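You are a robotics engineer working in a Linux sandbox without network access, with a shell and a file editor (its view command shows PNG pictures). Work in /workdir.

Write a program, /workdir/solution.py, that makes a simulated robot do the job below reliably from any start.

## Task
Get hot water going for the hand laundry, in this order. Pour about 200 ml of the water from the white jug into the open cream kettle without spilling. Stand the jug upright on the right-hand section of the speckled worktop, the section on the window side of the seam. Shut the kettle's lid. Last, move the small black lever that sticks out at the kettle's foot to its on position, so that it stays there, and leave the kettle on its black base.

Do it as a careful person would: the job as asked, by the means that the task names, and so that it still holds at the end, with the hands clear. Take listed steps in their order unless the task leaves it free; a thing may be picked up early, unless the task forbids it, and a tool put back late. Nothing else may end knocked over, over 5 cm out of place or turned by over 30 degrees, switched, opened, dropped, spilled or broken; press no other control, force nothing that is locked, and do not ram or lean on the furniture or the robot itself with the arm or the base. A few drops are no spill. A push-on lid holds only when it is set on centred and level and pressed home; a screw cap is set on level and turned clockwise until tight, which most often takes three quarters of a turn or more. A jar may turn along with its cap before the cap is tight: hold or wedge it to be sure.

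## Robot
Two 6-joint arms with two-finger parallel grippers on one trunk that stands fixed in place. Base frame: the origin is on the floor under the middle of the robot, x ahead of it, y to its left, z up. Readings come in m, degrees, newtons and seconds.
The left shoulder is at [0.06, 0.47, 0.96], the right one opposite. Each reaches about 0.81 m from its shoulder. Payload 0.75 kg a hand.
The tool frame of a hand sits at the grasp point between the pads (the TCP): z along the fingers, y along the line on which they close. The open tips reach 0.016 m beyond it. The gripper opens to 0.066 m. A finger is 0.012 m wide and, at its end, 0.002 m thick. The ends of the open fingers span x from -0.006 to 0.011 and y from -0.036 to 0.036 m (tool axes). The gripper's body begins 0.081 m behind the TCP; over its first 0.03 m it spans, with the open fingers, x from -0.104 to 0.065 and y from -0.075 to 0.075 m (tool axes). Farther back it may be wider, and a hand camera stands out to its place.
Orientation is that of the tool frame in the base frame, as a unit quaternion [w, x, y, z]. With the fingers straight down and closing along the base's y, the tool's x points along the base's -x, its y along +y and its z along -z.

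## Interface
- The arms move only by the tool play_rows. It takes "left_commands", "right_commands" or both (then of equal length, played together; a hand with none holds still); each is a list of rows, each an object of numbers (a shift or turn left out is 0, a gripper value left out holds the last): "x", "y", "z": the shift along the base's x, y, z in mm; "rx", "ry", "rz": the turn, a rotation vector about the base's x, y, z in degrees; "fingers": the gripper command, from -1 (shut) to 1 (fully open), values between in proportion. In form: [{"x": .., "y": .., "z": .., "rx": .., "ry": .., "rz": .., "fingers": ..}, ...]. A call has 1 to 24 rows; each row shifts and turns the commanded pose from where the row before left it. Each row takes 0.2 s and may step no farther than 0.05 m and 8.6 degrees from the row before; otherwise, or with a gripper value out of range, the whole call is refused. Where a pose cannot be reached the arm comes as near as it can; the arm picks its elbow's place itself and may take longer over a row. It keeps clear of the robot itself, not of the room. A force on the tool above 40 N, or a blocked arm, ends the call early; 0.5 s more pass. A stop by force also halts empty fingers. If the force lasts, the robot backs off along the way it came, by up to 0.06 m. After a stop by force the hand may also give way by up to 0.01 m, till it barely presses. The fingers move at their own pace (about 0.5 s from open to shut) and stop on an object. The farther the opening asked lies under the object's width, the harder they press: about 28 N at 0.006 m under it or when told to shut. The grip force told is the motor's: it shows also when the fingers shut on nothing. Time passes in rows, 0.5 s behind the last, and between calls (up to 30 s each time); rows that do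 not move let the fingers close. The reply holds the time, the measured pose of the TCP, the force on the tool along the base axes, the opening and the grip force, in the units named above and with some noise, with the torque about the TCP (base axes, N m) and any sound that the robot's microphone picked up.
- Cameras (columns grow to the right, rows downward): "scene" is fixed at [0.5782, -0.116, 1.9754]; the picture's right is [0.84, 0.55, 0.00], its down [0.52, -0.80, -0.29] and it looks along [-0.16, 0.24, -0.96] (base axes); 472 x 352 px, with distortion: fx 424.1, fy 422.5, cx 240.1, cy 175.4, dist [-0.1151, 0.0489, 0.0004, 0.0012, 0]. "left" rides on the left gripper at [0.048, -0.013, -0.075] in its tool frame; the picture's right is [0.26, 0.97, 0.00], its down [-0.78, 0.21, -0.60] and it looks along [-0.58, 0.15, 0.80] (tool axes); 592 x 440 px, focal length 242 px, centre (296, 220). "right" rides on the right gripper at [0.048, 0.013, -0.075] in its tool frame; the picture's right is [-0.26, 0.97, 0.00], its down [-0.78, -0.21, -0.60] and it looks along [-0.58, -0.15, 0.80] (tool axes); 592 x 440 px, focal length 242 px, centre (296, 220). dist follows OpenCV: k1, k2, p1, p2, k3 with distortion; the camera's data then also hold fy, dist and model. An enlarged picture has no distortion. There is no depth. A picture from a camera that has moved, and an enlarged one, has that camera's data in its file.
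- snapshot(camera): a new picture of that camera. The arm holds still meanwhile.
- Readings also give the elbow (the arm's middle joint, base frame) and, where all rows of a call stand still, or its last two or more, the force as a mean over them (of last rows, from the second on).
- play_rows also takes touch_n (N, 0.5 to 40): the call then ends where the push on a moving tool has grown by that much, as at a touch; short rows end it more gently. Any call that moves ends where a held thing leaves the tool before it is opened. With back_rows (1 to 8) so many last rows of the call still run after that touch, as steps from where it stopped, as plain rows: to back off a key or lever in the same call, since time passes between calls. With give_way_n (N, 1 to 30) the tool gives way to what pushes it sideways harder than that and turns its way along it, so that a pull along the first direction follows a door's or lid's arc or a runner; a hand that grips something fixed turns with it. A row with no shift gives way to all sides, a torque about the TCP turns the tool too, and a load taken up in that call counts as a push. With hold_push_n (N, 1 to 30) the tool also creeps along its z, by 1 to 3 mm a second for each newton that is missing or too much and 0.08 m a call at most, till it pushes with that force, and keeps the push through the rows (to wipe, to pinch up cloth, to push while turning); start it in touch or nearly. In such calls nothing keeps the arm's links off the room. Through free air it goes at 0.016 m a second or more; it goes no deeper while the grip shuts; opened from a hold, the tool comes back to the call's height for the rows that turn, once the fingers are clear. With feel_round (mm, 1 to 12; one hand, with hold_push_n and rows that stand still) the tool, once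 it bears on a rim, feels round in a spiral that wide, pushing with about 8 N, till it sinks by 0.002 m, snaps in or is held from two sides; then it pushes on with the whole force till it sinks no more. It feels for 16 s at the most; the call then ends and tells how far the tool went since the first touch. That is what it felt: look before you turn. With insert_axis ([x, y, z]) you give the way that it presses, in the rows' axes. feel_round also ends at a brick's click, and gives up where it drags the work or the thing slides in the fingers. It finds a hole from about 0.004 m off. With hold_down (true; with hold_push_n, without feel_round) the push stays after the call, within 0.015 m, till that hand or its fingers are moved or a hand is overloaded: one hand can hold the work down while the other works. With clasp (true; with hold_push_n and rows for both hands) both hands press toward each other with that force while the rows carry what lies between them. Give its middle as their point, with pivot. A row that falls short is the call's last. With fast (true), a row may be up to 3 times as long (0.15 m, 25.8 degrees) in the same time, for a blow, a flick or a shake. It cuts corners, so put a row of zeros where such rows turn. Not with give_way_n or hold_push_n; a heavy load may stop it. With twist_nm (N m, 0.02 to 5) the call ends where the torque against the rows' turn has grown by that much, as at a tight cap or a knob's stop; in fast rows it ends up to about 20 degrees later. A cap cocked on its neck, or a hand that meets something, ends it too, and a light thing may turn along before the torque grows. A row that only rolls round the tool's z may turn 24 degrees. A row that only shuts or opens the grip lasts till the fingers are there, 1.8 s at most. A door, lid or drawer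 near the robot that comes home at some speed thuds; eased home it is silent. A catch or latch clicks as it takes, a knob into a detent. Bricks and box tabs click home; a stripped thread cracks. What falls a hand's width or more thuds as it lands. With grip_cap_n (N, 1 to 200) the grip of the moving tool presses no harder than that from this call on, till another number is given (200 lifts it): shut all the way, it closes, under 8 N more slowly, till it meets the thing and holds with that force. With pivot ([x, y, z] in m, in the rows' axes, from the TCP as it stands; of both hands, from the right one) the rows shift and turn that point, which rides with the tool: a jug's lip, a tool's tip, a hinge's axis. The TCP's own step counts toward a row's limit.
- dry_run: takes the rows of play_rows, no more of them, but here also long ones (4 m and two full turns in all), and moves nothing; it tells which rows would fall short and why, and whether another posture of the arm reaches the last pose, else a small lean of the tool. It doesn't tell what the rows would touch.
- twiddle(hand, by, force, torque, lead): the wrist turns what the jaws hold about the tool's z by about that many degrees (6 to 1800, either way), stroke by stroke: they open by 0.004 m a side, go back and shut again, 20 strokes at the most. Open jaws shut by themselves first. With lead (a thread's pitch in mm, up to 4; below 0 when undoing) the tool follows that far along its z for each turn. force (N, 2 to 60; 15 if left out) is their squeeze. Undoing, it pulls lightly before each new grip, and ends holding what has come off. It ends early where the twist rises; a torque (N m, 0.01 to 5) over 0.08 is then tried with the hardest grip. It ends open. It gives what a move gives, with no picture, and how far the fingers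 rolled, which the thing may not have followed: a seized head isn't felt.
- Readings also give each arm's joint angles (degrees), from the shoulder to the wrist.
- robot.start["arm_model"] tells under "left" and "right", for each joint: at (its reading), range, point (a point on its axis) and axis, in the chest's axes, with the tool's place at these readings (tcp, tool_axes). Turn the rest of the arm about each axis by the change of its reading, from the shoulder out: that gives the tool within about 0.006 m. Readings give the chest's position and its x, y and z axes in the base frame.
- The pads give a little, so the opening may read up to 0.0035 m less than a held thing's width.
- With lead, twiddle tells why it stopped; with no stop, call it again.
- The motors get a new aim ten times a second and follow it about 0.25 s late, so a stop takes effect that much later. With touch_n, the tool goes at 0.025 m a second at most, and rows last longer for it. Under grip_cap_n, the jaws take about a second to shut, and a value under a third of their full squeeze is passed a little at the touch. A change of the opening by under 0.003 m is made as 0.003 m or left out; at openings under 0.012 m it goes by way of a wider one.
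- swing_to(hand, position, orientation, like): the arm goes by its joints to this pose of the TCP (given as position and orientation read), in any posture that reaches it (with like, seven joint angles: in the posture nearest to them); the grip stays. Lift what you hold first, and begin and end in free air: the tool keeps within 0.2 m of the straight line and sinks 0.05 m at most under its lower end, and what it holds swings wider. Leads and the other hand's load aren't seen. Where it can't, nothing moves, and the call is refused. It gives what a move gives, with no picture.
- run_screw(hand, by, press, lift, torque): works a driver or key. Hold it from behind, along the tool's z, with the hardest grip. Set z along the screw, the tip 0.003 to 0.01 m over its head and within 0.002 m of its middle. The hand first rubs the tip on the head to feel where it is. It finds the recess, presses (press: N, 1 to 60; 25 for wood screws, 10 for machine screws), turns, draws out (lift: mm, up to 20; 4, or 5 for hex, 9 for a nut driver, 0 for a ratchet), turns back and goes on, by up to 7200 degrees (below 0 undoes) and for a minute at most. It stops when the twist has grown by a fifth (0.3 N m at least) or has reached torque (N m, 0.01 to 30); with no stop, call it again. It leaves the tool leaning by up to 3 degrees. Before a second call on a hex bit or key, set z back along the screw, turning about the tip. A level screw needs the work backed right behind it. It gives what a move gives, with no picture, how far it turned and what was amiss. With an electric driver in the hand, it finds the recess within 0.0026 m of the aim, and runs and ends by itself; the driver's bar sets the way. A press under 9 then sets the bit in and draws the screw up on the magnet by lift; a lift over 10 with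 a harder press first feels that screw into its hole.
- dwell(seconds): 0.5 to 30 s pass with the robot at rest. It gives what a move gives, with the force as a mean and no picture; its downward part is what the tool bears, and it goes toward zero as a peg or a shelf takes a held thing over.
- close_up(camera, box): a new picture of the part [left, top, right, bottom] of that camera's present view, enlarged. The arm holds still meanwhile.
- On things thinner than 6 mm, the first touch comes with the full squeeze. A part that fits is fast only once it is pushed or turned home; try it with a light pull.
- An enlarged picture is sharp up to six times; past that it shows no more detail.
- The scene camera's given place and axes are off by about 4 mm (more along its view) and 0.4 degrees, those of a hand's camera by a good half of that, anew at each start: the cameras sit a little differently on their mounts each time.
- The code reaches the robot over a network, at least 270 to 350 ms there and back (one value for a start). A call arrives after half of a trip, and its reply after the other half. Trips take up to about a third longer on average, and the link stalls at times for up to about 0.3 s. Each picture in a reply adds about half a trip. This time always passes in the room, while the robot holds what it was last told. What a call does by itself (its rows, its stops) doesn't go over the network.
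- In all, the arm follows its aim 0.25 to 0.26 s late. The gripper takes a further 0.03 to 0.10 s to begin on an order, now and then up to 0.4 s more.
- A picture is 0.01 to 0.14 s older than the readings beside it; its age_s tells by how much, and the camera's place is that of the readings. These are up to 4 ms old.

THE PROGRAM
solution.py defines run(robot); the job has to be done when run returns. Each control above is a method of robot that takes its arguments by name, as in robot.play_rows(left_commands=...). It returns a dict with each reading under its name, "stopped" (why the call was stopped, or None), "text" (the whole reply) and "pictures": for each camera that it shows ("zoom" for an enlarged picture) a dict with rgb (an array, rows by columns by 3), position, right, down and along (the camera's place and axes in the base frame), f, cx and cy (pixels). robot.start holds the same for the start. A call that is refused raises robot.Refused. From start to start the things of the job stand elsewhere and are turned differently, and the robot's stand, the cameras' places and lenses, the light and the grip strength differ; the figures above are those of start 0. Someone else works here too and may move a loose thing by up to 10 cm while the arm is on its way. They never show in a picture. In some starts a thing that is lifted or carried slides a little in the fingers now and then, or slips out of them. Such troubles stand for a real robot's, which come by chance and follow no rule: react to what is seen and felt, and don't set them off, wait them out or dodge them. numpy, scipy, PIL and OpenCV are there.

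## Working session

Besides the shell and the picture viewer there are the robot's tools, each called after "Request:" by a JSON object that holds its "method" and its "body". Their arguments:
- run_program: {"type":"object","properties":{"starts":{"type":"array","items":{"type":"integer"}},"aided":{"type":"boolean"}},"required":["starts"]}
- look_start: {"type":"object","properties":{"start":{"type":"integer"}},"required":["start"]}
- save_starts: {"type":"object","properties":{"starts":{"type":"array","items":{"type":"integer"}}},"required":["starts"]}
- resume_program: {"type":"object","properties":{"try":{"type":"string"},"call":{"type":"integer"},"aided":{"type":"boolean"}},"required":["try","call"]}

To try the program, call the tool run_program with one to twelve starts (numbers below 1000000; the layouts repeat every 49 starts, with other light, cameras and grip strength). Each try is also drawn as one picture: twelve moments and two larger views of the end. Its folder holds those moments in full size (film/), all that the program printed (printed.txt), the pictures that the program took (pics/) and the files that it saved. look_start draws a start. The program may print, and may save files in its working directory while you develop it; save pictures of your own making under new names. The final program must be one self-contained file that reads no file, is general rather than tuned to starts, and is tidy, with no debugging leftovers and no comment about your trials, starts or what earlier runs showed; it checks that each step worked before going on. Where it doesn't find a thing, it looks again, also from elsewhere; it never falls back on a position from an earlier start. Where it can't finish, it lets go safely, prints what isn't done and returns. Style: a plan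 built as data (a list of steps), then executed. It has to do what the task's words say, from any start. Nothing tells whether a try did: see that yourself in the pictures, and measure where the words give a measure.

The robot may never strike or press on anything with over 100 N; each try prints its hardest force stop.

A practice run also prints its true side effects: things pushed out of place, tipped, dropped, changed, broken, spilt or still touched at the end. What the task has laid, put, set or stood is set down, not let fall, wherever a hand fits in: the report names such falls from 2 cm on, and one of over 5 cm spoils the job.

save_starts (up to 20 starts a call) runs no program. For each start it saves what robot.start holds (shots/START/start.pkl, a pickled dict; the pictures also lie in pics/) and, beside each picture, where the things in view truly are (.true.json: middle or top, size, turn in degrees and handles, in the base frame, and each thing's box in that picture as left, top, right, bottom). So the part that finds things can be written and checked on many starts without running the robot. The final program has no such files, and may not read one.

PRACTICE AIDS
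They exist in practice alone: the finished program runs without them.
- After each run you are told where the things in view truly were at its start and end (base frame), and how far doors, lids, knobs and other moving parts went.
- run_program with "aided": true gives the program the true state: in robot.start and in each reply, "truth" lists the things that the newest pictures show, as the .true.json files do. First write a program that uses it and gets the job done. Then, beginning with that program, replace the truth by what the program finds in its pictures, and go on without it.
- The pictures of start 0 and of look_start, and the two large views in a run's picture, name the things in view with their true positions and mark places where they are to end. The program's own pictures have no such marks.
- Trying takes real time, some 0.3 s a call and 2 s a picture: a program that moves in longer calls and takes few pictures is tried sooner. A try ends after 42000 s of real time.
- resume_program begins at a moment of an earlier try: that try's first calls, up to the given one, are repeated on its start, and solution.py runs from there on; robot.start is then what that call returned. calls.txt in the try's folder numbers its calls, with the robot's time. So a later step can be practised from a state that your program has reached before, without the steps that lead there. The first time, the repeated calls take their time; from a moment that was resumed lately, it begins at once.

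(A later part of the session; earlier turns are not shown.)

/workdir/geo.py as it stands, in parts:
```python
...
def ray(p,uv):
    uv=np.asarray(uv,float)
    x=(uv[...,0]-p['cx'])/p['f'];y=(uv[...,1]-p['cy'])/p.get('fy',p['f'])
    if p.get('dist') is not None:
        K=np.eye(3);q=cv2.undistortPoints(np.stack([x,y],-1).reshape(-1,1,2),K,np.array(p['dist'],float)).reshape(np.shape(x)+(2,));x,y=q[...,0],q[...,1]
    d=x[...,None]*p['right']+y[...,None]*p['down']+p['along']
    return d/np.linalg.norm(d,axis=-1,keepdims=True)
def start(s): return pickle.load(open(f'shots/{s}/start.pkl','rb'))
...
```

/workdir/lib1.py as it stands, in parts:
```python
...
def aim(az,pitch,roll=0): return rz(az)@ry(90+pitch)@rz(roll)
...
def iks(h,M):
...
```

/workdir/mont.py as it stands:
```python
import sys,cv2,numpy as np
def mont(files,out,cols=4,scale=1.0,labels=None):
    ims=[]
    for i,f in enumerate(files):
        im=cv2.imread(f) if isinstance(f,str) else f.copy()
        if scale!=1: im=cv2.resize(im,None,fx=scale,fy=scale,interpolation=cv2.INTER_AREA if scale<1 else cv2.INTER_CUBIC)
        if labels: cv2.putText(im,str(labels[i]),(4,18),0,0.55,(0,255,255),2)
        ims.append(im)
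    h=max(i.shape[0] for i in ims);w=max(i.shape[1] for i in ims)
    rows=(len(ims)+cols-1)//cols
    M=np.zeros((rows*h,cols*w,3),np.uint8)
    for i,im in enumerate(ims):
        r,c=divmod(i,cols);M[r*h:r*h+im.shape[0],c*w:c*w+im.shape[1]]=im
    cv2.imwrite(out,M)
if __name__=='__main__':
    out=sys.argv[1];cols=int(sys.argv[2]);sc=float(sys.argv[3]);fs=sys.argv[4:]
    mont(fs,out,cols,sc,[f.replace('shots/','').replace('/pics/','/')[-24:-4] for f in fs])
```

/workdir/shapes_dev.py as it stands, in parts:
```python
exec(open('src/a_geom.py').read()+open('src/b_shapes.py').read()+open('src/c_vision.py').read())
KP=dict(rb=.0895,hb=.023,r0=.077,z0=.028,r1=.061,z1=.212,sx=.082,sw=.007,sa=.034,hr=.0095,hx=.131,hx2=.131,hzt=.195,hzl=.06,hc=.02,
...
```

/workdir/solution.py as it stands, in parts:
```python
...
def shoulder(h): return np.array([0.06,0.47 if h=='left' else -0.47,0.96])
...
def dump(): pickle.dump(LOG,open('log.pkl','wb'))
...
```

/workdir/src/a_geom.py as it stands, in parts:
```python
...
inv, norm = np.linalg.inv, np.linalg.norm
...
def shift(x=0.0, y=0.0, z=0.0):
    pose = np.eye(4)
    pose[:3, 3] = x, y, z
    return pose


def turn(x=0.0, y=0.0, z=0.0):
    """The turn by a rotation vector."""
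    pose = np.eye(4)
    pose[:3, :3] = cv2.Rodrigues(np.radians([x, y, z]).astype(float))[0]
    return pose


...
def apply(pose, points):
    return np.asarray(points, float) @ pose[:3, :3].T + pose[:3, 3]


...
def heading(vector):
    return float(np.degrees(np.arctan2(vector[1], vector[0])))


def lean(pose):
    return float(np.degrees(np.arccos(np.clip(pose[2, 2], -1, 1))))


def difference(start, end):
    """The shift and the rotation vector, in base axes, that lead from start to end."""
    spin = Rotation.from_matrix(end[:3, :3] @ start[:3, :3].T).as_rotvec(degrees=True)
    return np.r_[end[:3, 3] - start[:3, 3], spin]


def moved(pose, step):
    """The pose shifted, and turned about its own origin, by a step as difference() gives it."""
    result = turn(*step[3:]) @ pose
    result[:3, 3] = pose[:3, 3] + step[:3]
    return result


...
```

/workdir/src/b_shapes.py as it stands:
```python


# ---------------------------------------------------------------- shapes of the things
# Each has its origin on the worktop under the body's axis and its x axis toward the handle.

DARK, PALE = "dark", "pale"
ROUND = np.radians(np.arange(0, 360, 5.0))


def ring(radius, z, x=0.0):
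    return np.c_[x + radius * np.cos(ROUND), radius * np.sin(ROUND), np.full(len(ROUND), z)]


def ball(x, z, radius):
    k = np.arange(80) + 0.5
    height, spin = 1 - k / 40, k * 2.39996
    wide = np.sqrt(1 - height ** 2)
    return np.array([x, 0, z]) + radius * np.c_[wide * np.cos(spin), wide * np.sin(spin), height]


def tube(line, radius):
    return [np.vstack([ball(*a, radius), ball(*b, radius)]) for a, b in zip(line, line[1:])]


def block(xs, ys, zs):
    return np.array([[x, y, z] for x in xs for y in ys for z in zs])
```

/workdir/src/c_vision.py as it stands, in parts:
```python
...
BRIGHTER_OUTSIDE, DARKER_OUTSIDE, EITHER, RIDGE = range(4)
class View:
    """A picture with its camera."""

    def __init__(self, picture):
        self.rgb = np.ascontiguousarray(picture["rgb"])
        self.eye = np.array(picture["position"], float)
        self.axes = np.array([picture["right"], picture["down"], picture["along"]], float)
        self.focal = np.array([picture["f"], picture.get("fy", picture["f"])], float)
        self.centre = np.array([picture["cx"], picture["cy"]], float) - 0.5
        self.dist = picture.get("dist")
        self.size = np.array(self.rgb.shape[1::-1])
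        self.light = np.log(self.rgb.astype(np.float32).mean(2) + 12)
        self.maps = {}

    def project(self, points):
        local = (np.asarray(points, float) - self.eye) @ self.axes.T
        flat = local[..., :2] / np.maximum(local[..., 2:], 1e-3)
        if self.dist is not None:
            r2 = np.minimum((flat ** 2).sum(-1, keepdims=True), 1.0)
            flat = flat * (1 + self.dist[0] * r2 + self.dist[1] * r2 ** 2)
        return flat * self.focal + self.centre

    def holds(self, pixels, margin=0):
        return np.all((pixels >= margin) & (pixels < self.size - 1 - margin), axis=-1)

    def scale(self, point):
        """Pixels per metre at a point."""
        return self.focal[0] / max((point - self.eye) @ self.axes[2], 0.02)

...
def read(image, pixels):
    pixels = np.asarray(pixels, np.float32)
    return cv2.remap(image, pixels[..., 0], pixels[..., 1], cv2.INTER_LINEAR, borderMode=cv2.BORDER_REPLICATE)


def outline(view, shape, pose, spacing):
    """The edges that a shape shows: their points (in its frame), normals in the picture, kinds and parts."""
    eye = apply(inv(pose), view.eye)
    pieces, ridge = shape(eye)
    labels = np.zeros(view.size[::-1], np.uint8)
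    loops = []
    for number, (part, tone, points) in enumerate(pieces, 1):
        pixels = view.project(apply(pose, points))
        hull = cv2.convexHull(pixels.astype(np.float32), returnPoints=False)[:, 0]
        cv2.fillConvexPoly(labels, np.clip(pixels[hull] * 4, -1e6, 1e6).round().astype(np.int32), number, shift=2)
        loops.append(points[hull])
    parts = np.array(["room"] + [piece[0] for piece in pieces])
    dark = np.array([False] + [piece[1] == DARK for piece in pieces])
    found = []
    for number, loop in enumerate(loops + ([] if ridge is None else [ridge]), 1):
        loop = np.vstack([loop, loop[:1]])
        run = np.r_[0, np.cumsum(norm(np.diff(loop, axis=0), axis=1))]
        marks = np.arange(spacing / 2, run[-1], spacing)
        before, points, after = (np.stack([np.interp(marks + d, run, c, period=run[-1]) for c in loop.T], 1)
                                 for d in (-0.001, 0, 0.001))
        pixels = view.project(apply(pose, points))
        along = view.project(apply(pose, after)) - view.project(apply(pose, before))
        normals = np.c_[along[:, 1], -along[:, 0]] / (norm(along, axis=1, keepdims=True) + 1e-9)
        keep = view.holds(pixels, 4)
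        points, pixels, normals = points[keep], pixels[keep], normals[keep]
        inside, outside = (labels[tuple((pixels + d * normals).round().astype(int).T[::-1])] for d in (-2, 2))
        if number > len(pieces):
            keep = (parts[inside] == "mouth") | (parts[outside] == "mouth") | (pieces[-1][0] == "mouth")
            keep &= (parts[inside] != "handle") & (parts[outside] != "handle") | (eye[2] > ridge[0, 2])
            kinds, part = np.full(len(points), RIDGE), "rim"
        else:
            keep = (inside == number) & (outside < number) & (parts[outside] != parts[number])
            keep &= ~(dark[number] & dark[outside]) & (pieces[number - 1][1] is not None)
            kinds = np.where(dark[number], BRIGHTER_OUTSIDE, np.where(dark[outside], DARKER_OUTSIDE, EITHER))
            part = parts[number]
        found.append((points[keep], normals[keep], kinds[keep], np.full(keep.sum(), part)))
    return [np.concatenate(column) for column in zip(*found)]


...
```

View /workdir/v/a.png

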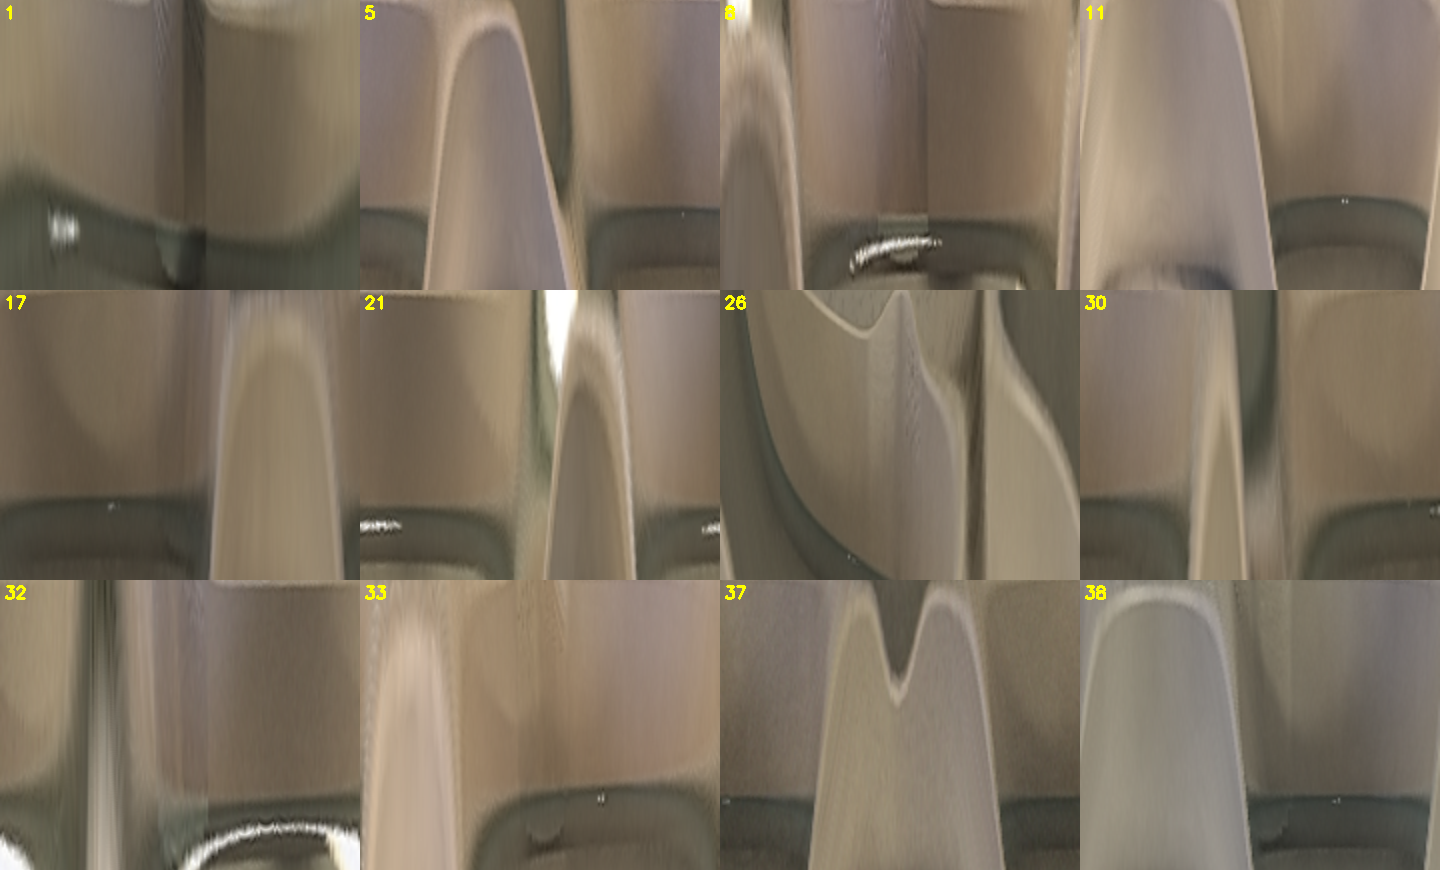

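```bash
cd /workdir; cat > t6.py <<'E'
exec(open('shapes_dev.py').read())
import pickle,geo
from mont import mont
ims=[];lab=[]
for run in('006','007'):
    L=pickle.load(open(f'runs/{run}_start0/log.pkl','rb'))
    for i,(n,k,r) in enumerate(L):
        if n=='snapshot' and k['camera']!='scene':
            if run=='007' and k['camera']=='right' and i>16: continue
            c=k['camera'];ims.append(r['pictures'][c]['rgb'][...,::-1]);lab.append(f"{run} {i} {c} {r.get(c+'_grip_width')}")
print(lab, r.keys(), L[15][2].keys())
mont(ims[:12],'v/a.png',4,0.66,lab)
E
python t6.py
```

```text
['006 6 left None', '006 8 right None', '006 12 left None', '006 13 right None', '006 29 left None', '006 31 right None', '006 35 left None', '006 36 right None', '006 51 left None', '006 53 right None', '006 57 left None', '006 58 right None', '007 15 right None', '007 19 left None', '007 37 left None', '007 63 left None'] dict_keys(['stopped', 'text', '4.34 times; it has an f, cx and cy of its own', 'truth', 'pictures']) dict_keys(['stopped', 'text', 'taken', 'truth', 'pictures'])
```

View /workdir/v/a.png

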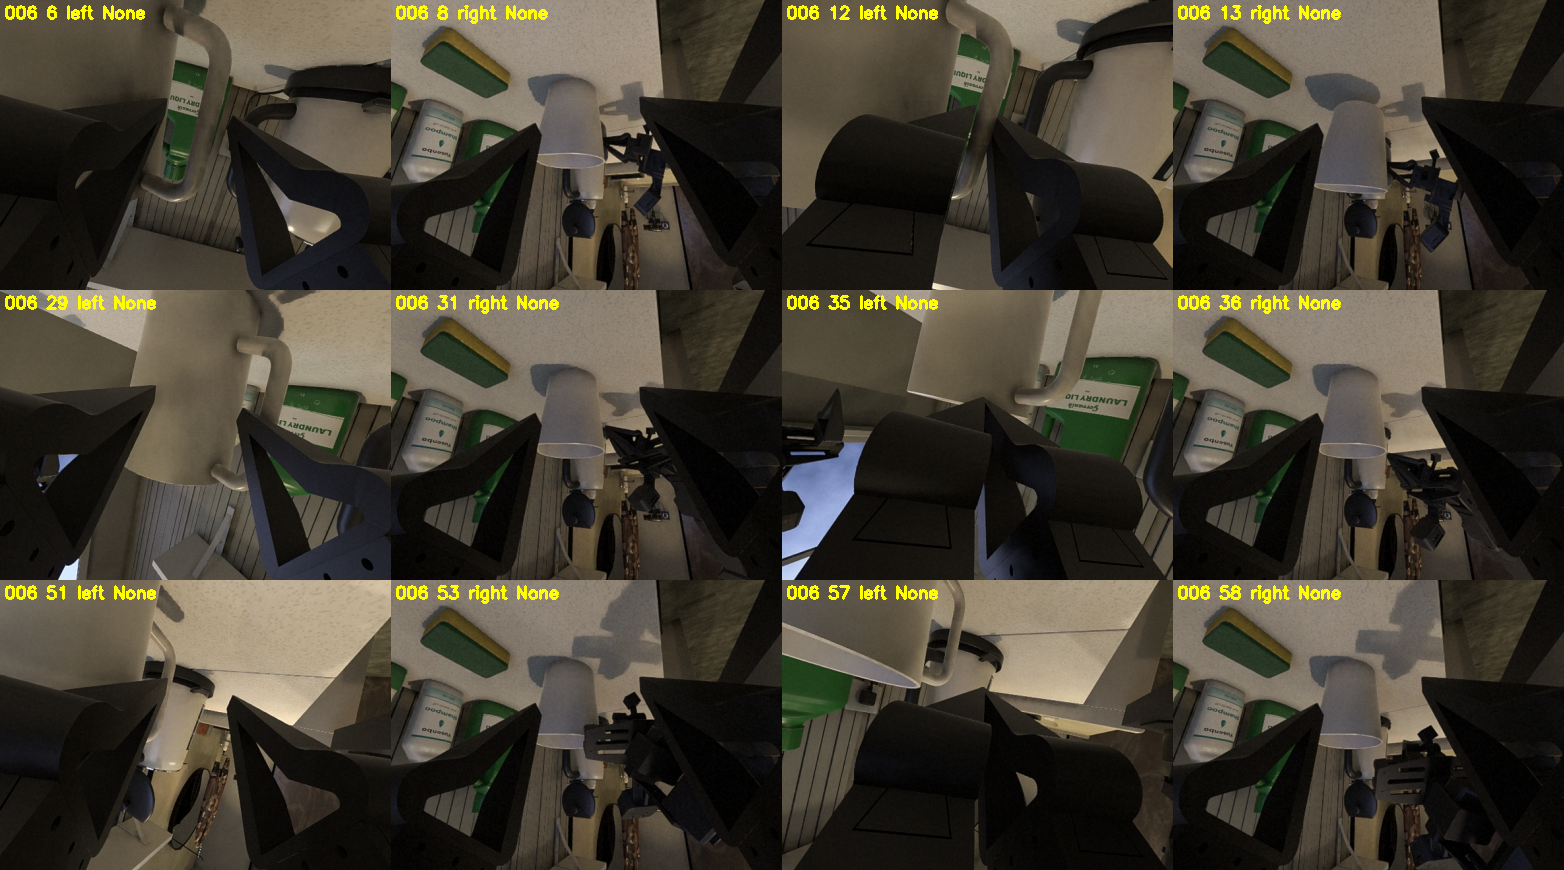

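```bash
cd /workdir; cat > t7.py <<'E'
exec(open('shapes_dev.py').read())
import pickle,geo
from mont import mont
ims=[];lab=[]
L=pickle.load(open(f'runs/006_start0/log.pkl','rb'))
def pose_of(r,h):
    w,x,y,z=r[h+'_orientation'];M=shift(*r[h+'_position']);M[:3,:3]=Rotation.from_quat([x,y,z,w]).as_matrix();return M
F=np.vstack([block((-.007,.012),(-.001,.004),(.017,)),block((-.018,.018),(-.001,.030),(-.025,)),block((-.03,.022),(-.001,.05),(-.035,)),block((-.03,.022),(-.001,.05),(-.07,))])
for i in(6,8,12,35):
    n,k,r=L[i];c=k['camera'];last=[x[2] for x in L[:i] if 'left_position' in x[2]][-1]
    v=View(r['pictures'][c]);im=cv2.convertScaleAbs(v.rgb[...,::-1],alpha=2.5);w=last[c+'_grip_width']
    for s in(1,-1):
        p=v.project(apply(pose_of(last,c),(F+[0,w/2,0])*[1,s,1]))
        cv2.polylines(im,[cv2.convexHull(p.round().astype(np.int32))],True,(0,255,255),1)
    ims.append(im);lab.append(f'{c} {w}')
mont(ims,'v/a.png',2,1,lab)
E
python t7.py
```

```text
(no output)
```

View /workdir/v/a.png

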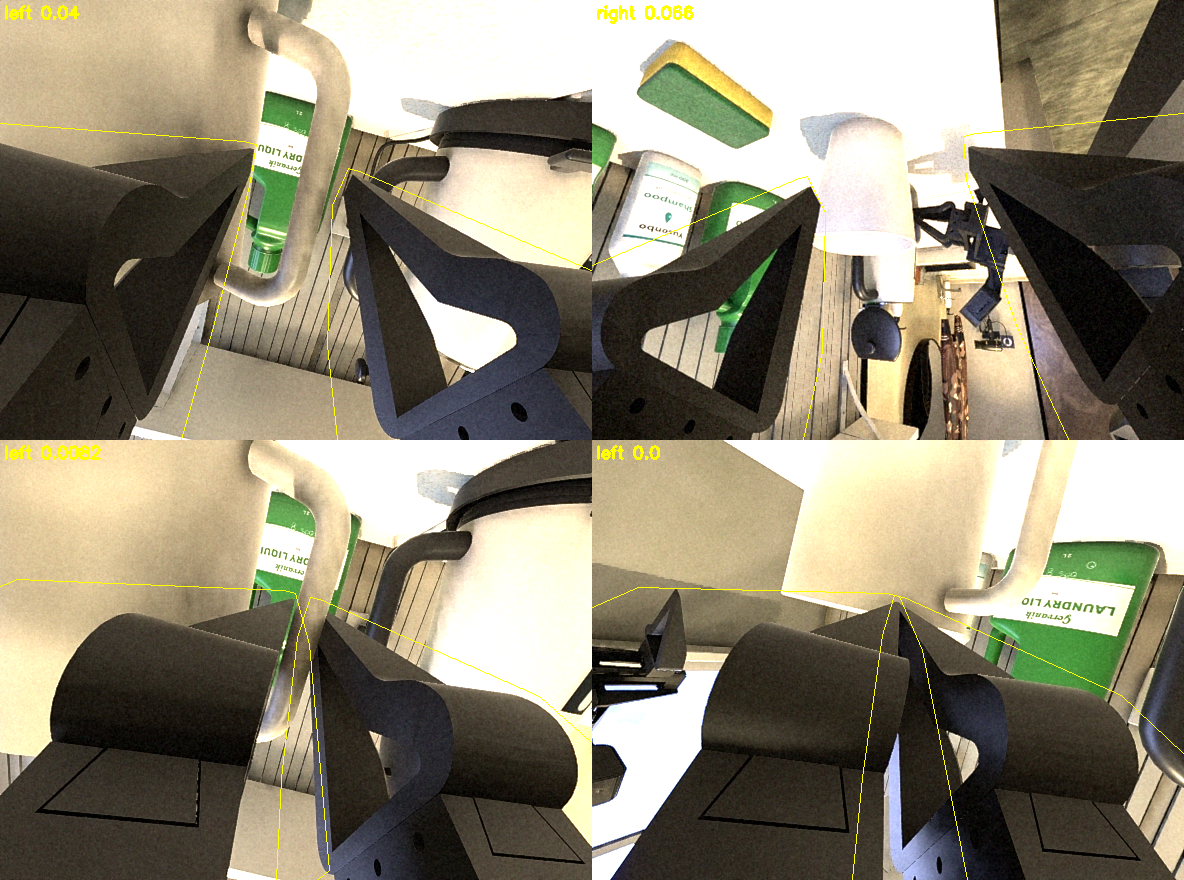

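```bash
cd /workdir; cat > t8.py <<'E'
exec(open('shapes_dev.py').read())
import lib1
from scipy.spatial import cKDTree
A=np.radians(np.arange(0,360,3.))
def rad(a,z,r): return r+0.0111*np.cos(np.minimum(np.abs(a-np.pi)/np.radians(32),1)*np.pi/2)**2*np.clip((z-0.085)/0.06,0,1)**1.5
AA,ZZ=np.meshgrid(A,np.linspace(0,.145,40));R=rad(AA,ZZ,.0505+ZZ*.0655)
J=np.c_[(R*np.cos(AA)).ravel(),(R*np.sin(AA)).ravel(),ZZ.ravel()]
J=np.vstack([J]+tube([(.064,.131),(.094,.131),(.09,.037)],.006))
H=shift(.061,0,.215)@turn(y=82)@shift(-.061,0,-.215)
g=np.mgrid[-.058:.058:.002,-.058:.058:.002].reshape(2,-1).T;g=g[(norm(g,axis=1)<.058)&(g[:,0]>-.047)]
lid=apply(turn(z=-90)@H,np.c_[g,np.full(len(g),.210)])
r=.0593+0.0215*np.cos(np.minimum(np.abs(A-np.pi)/np.radians(35),1)*np.pi/2)**2
top=apply(turn(z=-90),np.c_[r*np.cos(A),r*np.sin(A),A*0+.212])
tl,tt=cKDTree(lid),cKDTree(top)
def pp(d,th,back,side,up):
    return turn(z=d)@shift(-back,side,.212+up)@turn(z=180)@turn(y=-th)@shift(.07,0,-.145)
G=shift(.092,0,.1)@aim(250,20)@shift(0,0,.005)
for d in(-45,-55,-65,-75):
  for side in(0,.008):
    s=''
    for th,back,up in((40,.045,.05),(50,.035,.04),(60,.025,.032),(70,.022,.026),(82,.022,.024)):
        P=pp(d,th,back,side,up);W=apply(P,J)
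        q=[lib1.iks('left',shift(*c,.77)@P@G)[0] for c in((.57,.277),(.52,.227),(.52,.277),(.57,.227))]
        s+=' | %d lid %2.0f rim %2.0f q6 %3.0f'%(th,tl.query(W)[0].min()*1e3,tt.query(W)[0].min()*1e3,min(x[5] for x in q))
    print(d,side,s)
# volume
g=np.mgrid[-.075:.06:.001,-.06:.06:.001,.0035:.145:.001].reshape(3,-1).T
g=g[norm(g[:,:2],axis=1)<rad(np.arctan2(g[:,1],g[:,0])%(2*np.pi),g[:,2],.0478+.066*g[:,2])]
print([(t,round((apply(turn(y=-t),g-[-.0685,0,.145])[:,2]<0).sum()/1e3)) for t in range(56,90,2)])
print([(h,round((g[:,2]<h/1e3).sum()/1e3)) for h in range(5,55,5)])
E
python t8.py
```

```text
-45 0  | 40 lid 66 rim 33 q6  73 | 50 lid 56 rim 26 q6  81 | 60 lid 43 rim 22 q6  88 | 70 lid 35 rim 23 q6  95 | 82 lid 26 rim 28 q6 102
-45 0.008  | 40 lid 70 rim 33 q6  72 | 50 lid 60 rim 26 q6  79 | 60 lid 48 rim 22 q6  87 | 70 lid 40 rim 23 q6  94 | 82 lid 30 rim 28 q6 101
-55 0  | 40 lid 77 rim 31 q6  57 | 50 lid 67 rim 25 q6  66 | 60 lid 55 rim 22 q6  75 | 70 lid 47 rim 23 q6  82 | 82 lid 37 rim 28 q6  90
-55 0.008  | 40 lid 81 rim 29 q6  56 | 50 lid 70 rim 24 q6  65 | 60 lid 58 rim 21 q6  74 | 70 lid 50 rim 22 q6  81 | 82 lid 41 rim 29 q6  90
-65 0  | 40 lid 86 rim 26 q6  40 | 50 lid 77 rim 21 q6  51 | 60 lid 65 rim 19 q6  61 | 70 lid 58 rim 22 q6  69 | 82 lid 49 rim 29 q6  78
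-65 0.008  | 40 lid 89 rim 24 q6  39 | 50 lid 80 rim 20 q6  50 | 60 lid 68 rim 18 q6  60 | 70 lid 60 rim 21 q6  68 | 82 lid 51 rim 29 q6  77
-75 0  | 40 lid 90 rim 21 q6  24 | 50 lid 82 rim 18 q6  36 | 60 lid 73 rim 16 q6  46 | 70 lid 68 rim 20 q6  56 | 82 lid 59 rim 29 q6  65
-75 0.008  | 40 lid 92 rim 21 q6  24 | 50 lid 84 rim 17 q6  35 | 60 lid 75 rim 15 q6  46 | 70 lid 70 rim 19 q6  55 | 82 lid 61 rim 30 q6  65
[(56, 357), (58, 311), (60, 268), (62, 227), (64, 189), (66, 154), (68, 121), (70, 91), (72, 65), (74, 42), (76, 24), (78, 10), (80, 2), (82, 0), (84, 0), (86, 0), (88, 0)]
[(5, 15), (10, 51), (15, 88), (20, 126), (25, 164), (30, 203), (35, 242), (40, 282), (45, 322), (50, 363)]
```

```bash
cd /workdir
python - <<'E'
s=open('src/b_shapes.py').read()
s=s[:s.index('def block')]+'''def block(xs, ys, zs):
    return np.array([[x, y, z] for x in xs for y in ys for z in zs])


def about(x, z, angle):
    """The turn about a level hinge that crosses the x axis."""
    return shift(x, 0, z) @ turn(y=angle) @ shift(-x, 0, -z)


FINGER = np.vstack([block((-0.006, 0.010), (-0.001, 0.004), (0.017,)),
                    block((-0.018, 0.014), (-0.001, 0.030), (-0.025,)),
                    block((-0.030, 0.022), (0.002, 0.050), (-0.035, -0.07))])

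JUG_HEIGHT, JUG_RADIUS, JUG_LIP = 0.145, 0.0588, (-0.070, 0.0, 0.145)
JUG_FLOOR, JUG_FLOOR_RADIUS, JUG_FLARE = 0.0035, 0.0478, 0.066
SPOUT = np.cos(np.minimum(np.abs(ROUND - np.pi) / np.radians(32), 1) * np.pi / 2) ** 2
JUG_RIM = ring(JUG_RADIUS + 0.0111 * SPOUT, 0.1445)
JUG_BODY = np.vstack([ring(0.0505, 0.0008), ring(0.0601, 0.143)])
JUG_HANDLE = tube([(0.064, 0.1307), (0.0816, 0.1307), (0.0902, 0.1271), (0.0938, 0.1185),
                   (0.0903, 0.0489), (0.0867, 0.0403), (0.0781, 0.0367), (0.057, 0.0367)], 0.0054)


def jug_shape(eye):
    """The jug as seen from eye: its convex pieces from back to front, and the bright line of its rim."""
    handle = [("handle", PALE, piece) for piece in JUG_HANDLE]
    spout = np.vstack([JUG_RIM[SPOUT > 0], ring(0.055, 0.095)[SPOUT > 0]])
    trunk = [("body", None, spout), ("body", PALE, JUG_BODY)]
    mouth = [("mouth", None, JUG_RIM * [1.05, 1.05, 1])] if eye[2] > JUG_HEIGHT + 0.01 else []
    pieces = handle + trunk + mouth if eye[0] < 0.05 else trunk + handle + mouth
    return pieces, JUG_RIM if mouth else None


def round_jug_shape(eye):
    """What the jug shows whichever way it is turned."""
    return [("body", PALE, JUG_BODY), ("mouth", None, ring(0.062, 0.1445))], ring(JUG_RADIUS, 0.1445)


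KETTLE_HEIGHT, LID_HINGE, LID_OPEN = 0.212, (0.061, 0.215), 82.0
LEVER_SIDE, LEVER_HINGE, LEVER_ON = -60.0, (0.0726, 0.038), 14.0
KETTLE_BASE = np.vstack([ring(0.090, 0.0), ring(0.0895, 0.0248)])
KETTLE_MOUTH = ring(0.0593, KETTLE_HEIGHT)
KETTLE_BODY = np.vstack([ring(0.0796, 0.0334), KETTLE_MOUTH])
KETTLE_SPOUT = np.array([[x, side * y, KETTLE_HEIGHT] for side in (-1, 1)
                         for x, y in ((-0.0434, 0.0323), (-0.0765, 0.0112), (-0.0805, 0.001))])
KETTLE_HANDLE = tube([(0.066, 0.1974), (0.0978, 0.1974), (0.1155, 0.19), (0.1229, 0.1723),
                      (0.1265, 0.085), (0.1191, 0.0673), (0.1014, 0.0599), (0.08, 0.0599)], 0.0112)
LID = np.maximum(np.vstack([ring(0.0579, 0.2118, -0.0011), ring(0.0579, 0.2185, -0.0011),
                            ring(0.03, 0.225, -0.0011)]), [-0.0457, -1, -1])
KNOB = np.vstack([ring(0.0116, 0.2367, -0.0145), ring(0.0116, 0.2407, -0.0145), ring(0.008, 0.2437, -0.0145)])
PADDLE = block((0.0974, 0.1267), (-0.0128, 0.0128), (0.0365, 0.0395))


def kettle_shape(lid=LID_OPEN, lever=0.0):
    """The kettle's shape with its lid and its lever at these angles."""
    sides = [("handle", DARK, piece) for piece in KETTLE_HANDLE]
    sides.append(("lever", DARK, apply(turn(z=LEVER_SIDE) @ about(*LEVER_HINGE, lever), PADDLE)))
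    top = [("lid", DARK, apply(about(*LID_HINGE, lid), piece)) for piece in (LID, KNOB)]

    def shape(eye):
        near = [piece for piece in sides if piece[2].mean(0)[:2] @ eye[:2] > 0]
        far = [piece for piece in sides if piece[2].mean(0)[:2] @ eye[:2] <= 0]
        mouth = [("mouth", DARK, KETTLE_MOUTH), ("mouth", DARK, KETTLE_SPOUT)] if eye[2] > KETTLE_HEIGHT else []
        return [("base", DARK, KETTLE_BASE)] + far + [("body", PALE, KETTLE_BODY)] + mouth + near + top, None

    return shape
'''
s=s.replace('''def ring(radius, z, x=0.0):
    return np.c_[x + radius * np.cos(ROUND), radius * np.sin(ROUND), np.full(len(ROUND), z)]''','''def ring(radius, z, x=0.0):
    return np.c_[x + radius * np.cos(ROUND), radius * np.sin(ROUND), np.full(len(ROUND), z)]''')
open('src/b_shapes.py','w').write(s)
s=open('src/c_vision.py').read()
s=s.replace('''    """A picture with its camera."""

    def __init__(self, picture):''','''    """A picture with its camera. screens: convex sets of points that hide what lies behind them."""

    def __init__(self, picture, screens=()):''')
s=s.replace('''        self.maps = {}

''','''        self.maps = {}
        self.free = np.ones(self.light.shape, np.uint8)
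        for points in screens:
            self.paint(self.free, points, 0)

''',1)
s=s.replace('''    def holds(self, pixels, margin=0):
        return np.all((pixels >= margin) & (pixels < self.size - 1 - margin), axis=-1)
''','''    def ray(self, pixel):
        direction = np.r_[(np.asarray(pixel) - self.centre) / self.focal, 1] @ self.axes
        return direction / norm(direction)

    def paint(self, image, points, value):
        """Fills the outline of a convex set of points; gives the numbers of the points on that outline."""
        pixels = np.clip(self.project(points), -2e4, 2e4)
        hull = cv2.convexHull(pixels.astype(np.float32), returnPoints=False)[:, 0]
        cv2.fillConvexPoly(image, (pixels[hull] * 4).round().astype(np.int32), value, shift=2)
        return hull

    def holds(self, pixels, margin=0):
        u, v = np.moveaxis(np.clip(pixels, 0, self.size - 1).astype(int), -1, 0)
        return np.all((pixels >= margin) & (pixels < self.size - 1 - margin), axis=-1) & (self.free[v, u] > 0)
''')
s=s.replace('''    loops = []
    for number, (part, tone, points) in enumerate(pieces, 1):
        pixels = view.project(apply(pose, points))
        hull = cv2.convexHull(pixels.astype(np.float32), returnPoints=False)[:, 0]
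        cv2.fillConvexPoly(labels, np.clip(pixels[hull] * 4, -1e6, 1e6).round().astype(np.int32), number, shift=2)
        loops.append(points[hull])
''','''    loops = [points[view.paint(labels, apply(pose, points), number)]
             for number, (_, _, points) in enumerate(pieces, 1)]
''')
s=s.replace('''            keep = (parts[inside] == "mouth") | (parts[outside] == "mouth") | (pieces[-1][0] == "mouth")
            keep &= (parts[inside] != "handle") & (parts[outside] != "handle") | (eye[2] > ridge[0, 2])
            kinds, part = np.full(len(points), RIDGE), "rim"
''','''            keep, kinds, part = np.ones(len(points), bool), np.full(len(points), RIDGE), "rim"
''')
open('src/c_vision.py','w').write(s)
E
cat > src/d_arm.py <<'E'


# ---------------------------------------------------------------- the arms

class Trouble(Exception):
    """A step did not work."""


UPPER_ARM, FOREARM, HAND = 0.3059, 0.300, 0.200
FULL_OPENING = 0.066


def between(start, end, count):
    return [moved(start, difference(start, end) * (k + 1) / count) for k in range(count)]


class Arm:
    """One arm. Its joints are soft, so it keeps the commanded pose apart from the pose that it reads."""

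    def __init__(self, robot, side):
        self.robot, self.side = robot, side
        self.shoulder = np.array([0.06, 0.47 if side == "left" else -0.47, 0.96])
        self.rest = shift(0.30, self.shoulder[1], 1.16) @ aim(0, 90)
        self.note(robot.start)
        self.command = self.pose

    def note(self, reply):
        w, x, y, z = reply[self.side + "_orientation"]
        self.pose = shift(*reply[self.side + "_position"])
        self.pose[:3, :3] = Rotation.from_quat([x, y, z, w]).as_matrix()
        self.opening = reply[self.side + "_grip_width"]
        self.force = np.array(reply[self.side + "_ft_force"], float)

    def fingers(self):
        return [apply(self.pose, (FINGER + [0, self.opening / 2, 0]) * [1, side, 1]) for side in (-1, 1)]

    def joints(self, pose):
        """Swing, the slopes of upper arm and forearm from the vertical, the three wrist angles; and the span."""
        line = pose[:3, 3] - HAND * pose[:3, 2] - self.shoulder
        span = norm(line)
        corners = [(a * a + span * span - b * b) / (2 * a * span) for a, b in ((UPPER_ARM, FOREARM), (FOREARM, UPPER_ARM))]
        slope, rise, fall = np.degrees(np.arccos(np.clip([line[2] / span] + corners, -1, 1)))
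        wrist = (turn(z=heading(line)) @ turn(y=slope + fall)).T @ pose
        return np.array([heading(line), slope - rise, slope + fall,
                         heading(wrist[:3, 2]), lean(wrist), heading([-wrist[2, 0], wrist[2, 1]])]), span

    def place(self, joints):
        swing, upper, fore, twist, bend, roll = joints
        return (shift(*self.shoulder) @ turn(z=swing) @ turn(y=upper) @ shift(z=UPPER_ARM) @ turn(y=fore - upper)
                @ shift(z=FOREARM) @ turn(z=twist) @ turn(y=bend) @ turn(z=roll) @ shift(z=HAND))

    def ease(self, pose):
        """Below 0 where the arm cannot take the pose; 1 where it is far from all its limits."""
        (_, upper, _, twist, bend, roll), span = self.joints(pose)
        return min(1.0, (0.596 - span) / 0.05, (span - 0.18) / 0.05, (78 - upper) / 10, (bend - 18) / 20,
                   (120 - bend) / 15, (165 - abs(twist)) / 20, (165 - abs(roll)) / 20)

    def by_joints(self, start, end):
        first, last = self.joints(start)[0], self.joints(end)[0]
        return [self.place(q) for q in np.linspace(first, last, int(np.abs(last - first).max() / 5) + 2)[1:]]

    def send(self, rows, **options):
        """Plays rows. Gives the reply, with "short" set where they were cut short."""
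        reply = self.robot.play_rows(**{self.side + "_commands": rows}, **options)
        self.note(reply)
        reply["short"] = bool(reply["stopped"]) or "out of reach" in reply["text"]
        if reply["short"]:
            self.command = self.pose
        return reply

    def follow(self, poses, step=0.03, angle=7.0, opening=None, **options):
        """Commands a path, in rows no longer than step and angle. Gives the last reply."""
        path = [self.command]
        for pose in poses:
            change = difference(path[-1], pose)
            path += between(path[-1], pose, int(max(norm(change[:3]) / step, norm(change[3:]) / angle)) + 1)
        rows = [dict(zip(("x", "y", "z", "rx", "ry", "rz"), (difference(a, b) * [1e3, 1e3, 1e3, 1, 1, 1]).tolist()))
                for a, b in zip(path, path[1:])]
        if opening is not None:
            rows[0]["fingers"] = 2 * opening / FULL_OPENING - 1
        self.command = path[-1]
        for first in range(0, len(rows), 24):
            reply = self.send(rows[first:first + 24], **options)
            if reply["short"]:
                break
        return reply

    def move(self, poses, **options):
        reply = self.follow(poses, **options)
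        if reply["short"]:
            raise Trouble(f"the {self.side} arm was stopped ({reply['stopped'] or 'out of reach'})")
        return reply

    def shove(self, goal):
        """The command that brings the hand to goal if it lags as it does now."""
        return moved(goal, np.clip(difference(self.pose, self.command), *np.outer((-1, 1), [0.035] * 3 + [7] * 3)))

    def settle(self, goal, tries=3, within=0.002):
        """Leads the command until the pose read is the goal."""
        for _ in range(tries):
            miss = difference(self.pose, goal)
            if norm(miss[:3]) < within and norm(miss[3:]) < 400 * within:
                break
            self.move([self.shove(goal)], step=0.012, angle=3)

    def grip(self, opening):
        self.send([{"fingers": 2 * opening / FULL_OPENING - 1}])
E
cat > build.py <<'E'
import sys,glob
parts=sorted(glob.glob('src/*.py'))+['dev/'+a+'.py' for a in sys.argv[1:]]
open('solution.py','w').write(''.join(open(p).read() for p in parts))
E
mkdir -p dev; cat > dev/collect.py <<'E'

import pickle
def run(robot):
    L,R=Arm(robot,'left'),Arm(robot,'right');out={}
    L.move(L.by_joints(L.command,L.rest))
    v=View(robot.snapshot(camera='scene')['pictures']['scene'])
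    out['scene']=robot.snapshot(camera='scene')['pictures']['scene']
    c=np.array(robot.start['truth'][0]['centre']) if 0 else np.array([0.48,0,0.85])
    u=v.project(c);h=0.25*v.scale(c)
    box=[int(max(0,u[0]-h*4/3)),int(max(0,u[1]-h)),int(min(472,u[0]+h*4/3)),int(min(352,u[1]+h))]
    out['wide']=robot.close_up(camera='scene',box=box)['pictures']['zoom']
    for arm,M in((L,shift(.33,.26,1.12)@aim(-35,45)),(R,shift(.33,-.26,1.12)@aim(45,45))):
        print(arm.ease(M),arm.joints(M))
        arm.move(arm.by_joints(arm.command,M))
        out[arm.side]=(robot.snapshot(camera=arm.side)['pictures'][arm.side],arm.fingers())
    pickle.dump(out,open('log.pkl','wb'))
E
python build.py collect; python -c "
exec(open('solution.py').read())
import geo
class R: start=geo.start(0)
for s in('left','right'):
  a=Arm(R,s);print(a.joints(a.pose),a.ease(a.rest),difference(a.place(a.joints(a.pose)[0]),a.pose).round(4))
  M=shift(.33,.26,1.12)@aim(-35,45) if s=='left' else shift(.33,-.26,1.12)@aim(45,45);print(a.joints(M),a.ease(M))
"
```

```text
(array([-4.87691287e+01,  9.85592321e+00,  6.47856249e+01, -4.73529483e-02,
        1.15861186e+02, -4.87895432e+01]), np.float64(0.5376182811348227)) 0.7389683934632653 [ 0. -0.  0. -0.  0. -0.]
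(array([-39.89802065, -18.84893435,  87.72176874,   4.69869803,
        47.47913104,  -6.64717152]), np.float64(0.3622561408378938)) 1.0
(array([-2.34004229e-02, -8.01142221e+00,  7.15221329e+01,  1.20552484e-01,
        1.08821763e+02, -9.94410965e-02]), np.float64(0.4657430868445903)) 0.7389683934632653 [ 0.  0.  0.  0. -0. -0.]
(array([ 32.90524292, -18.54641309,  87.8207314 ,  11.42880529,
        48.39265775, -16.2616338 ]), np.float64(0.3631182093973519)) 1.0
```

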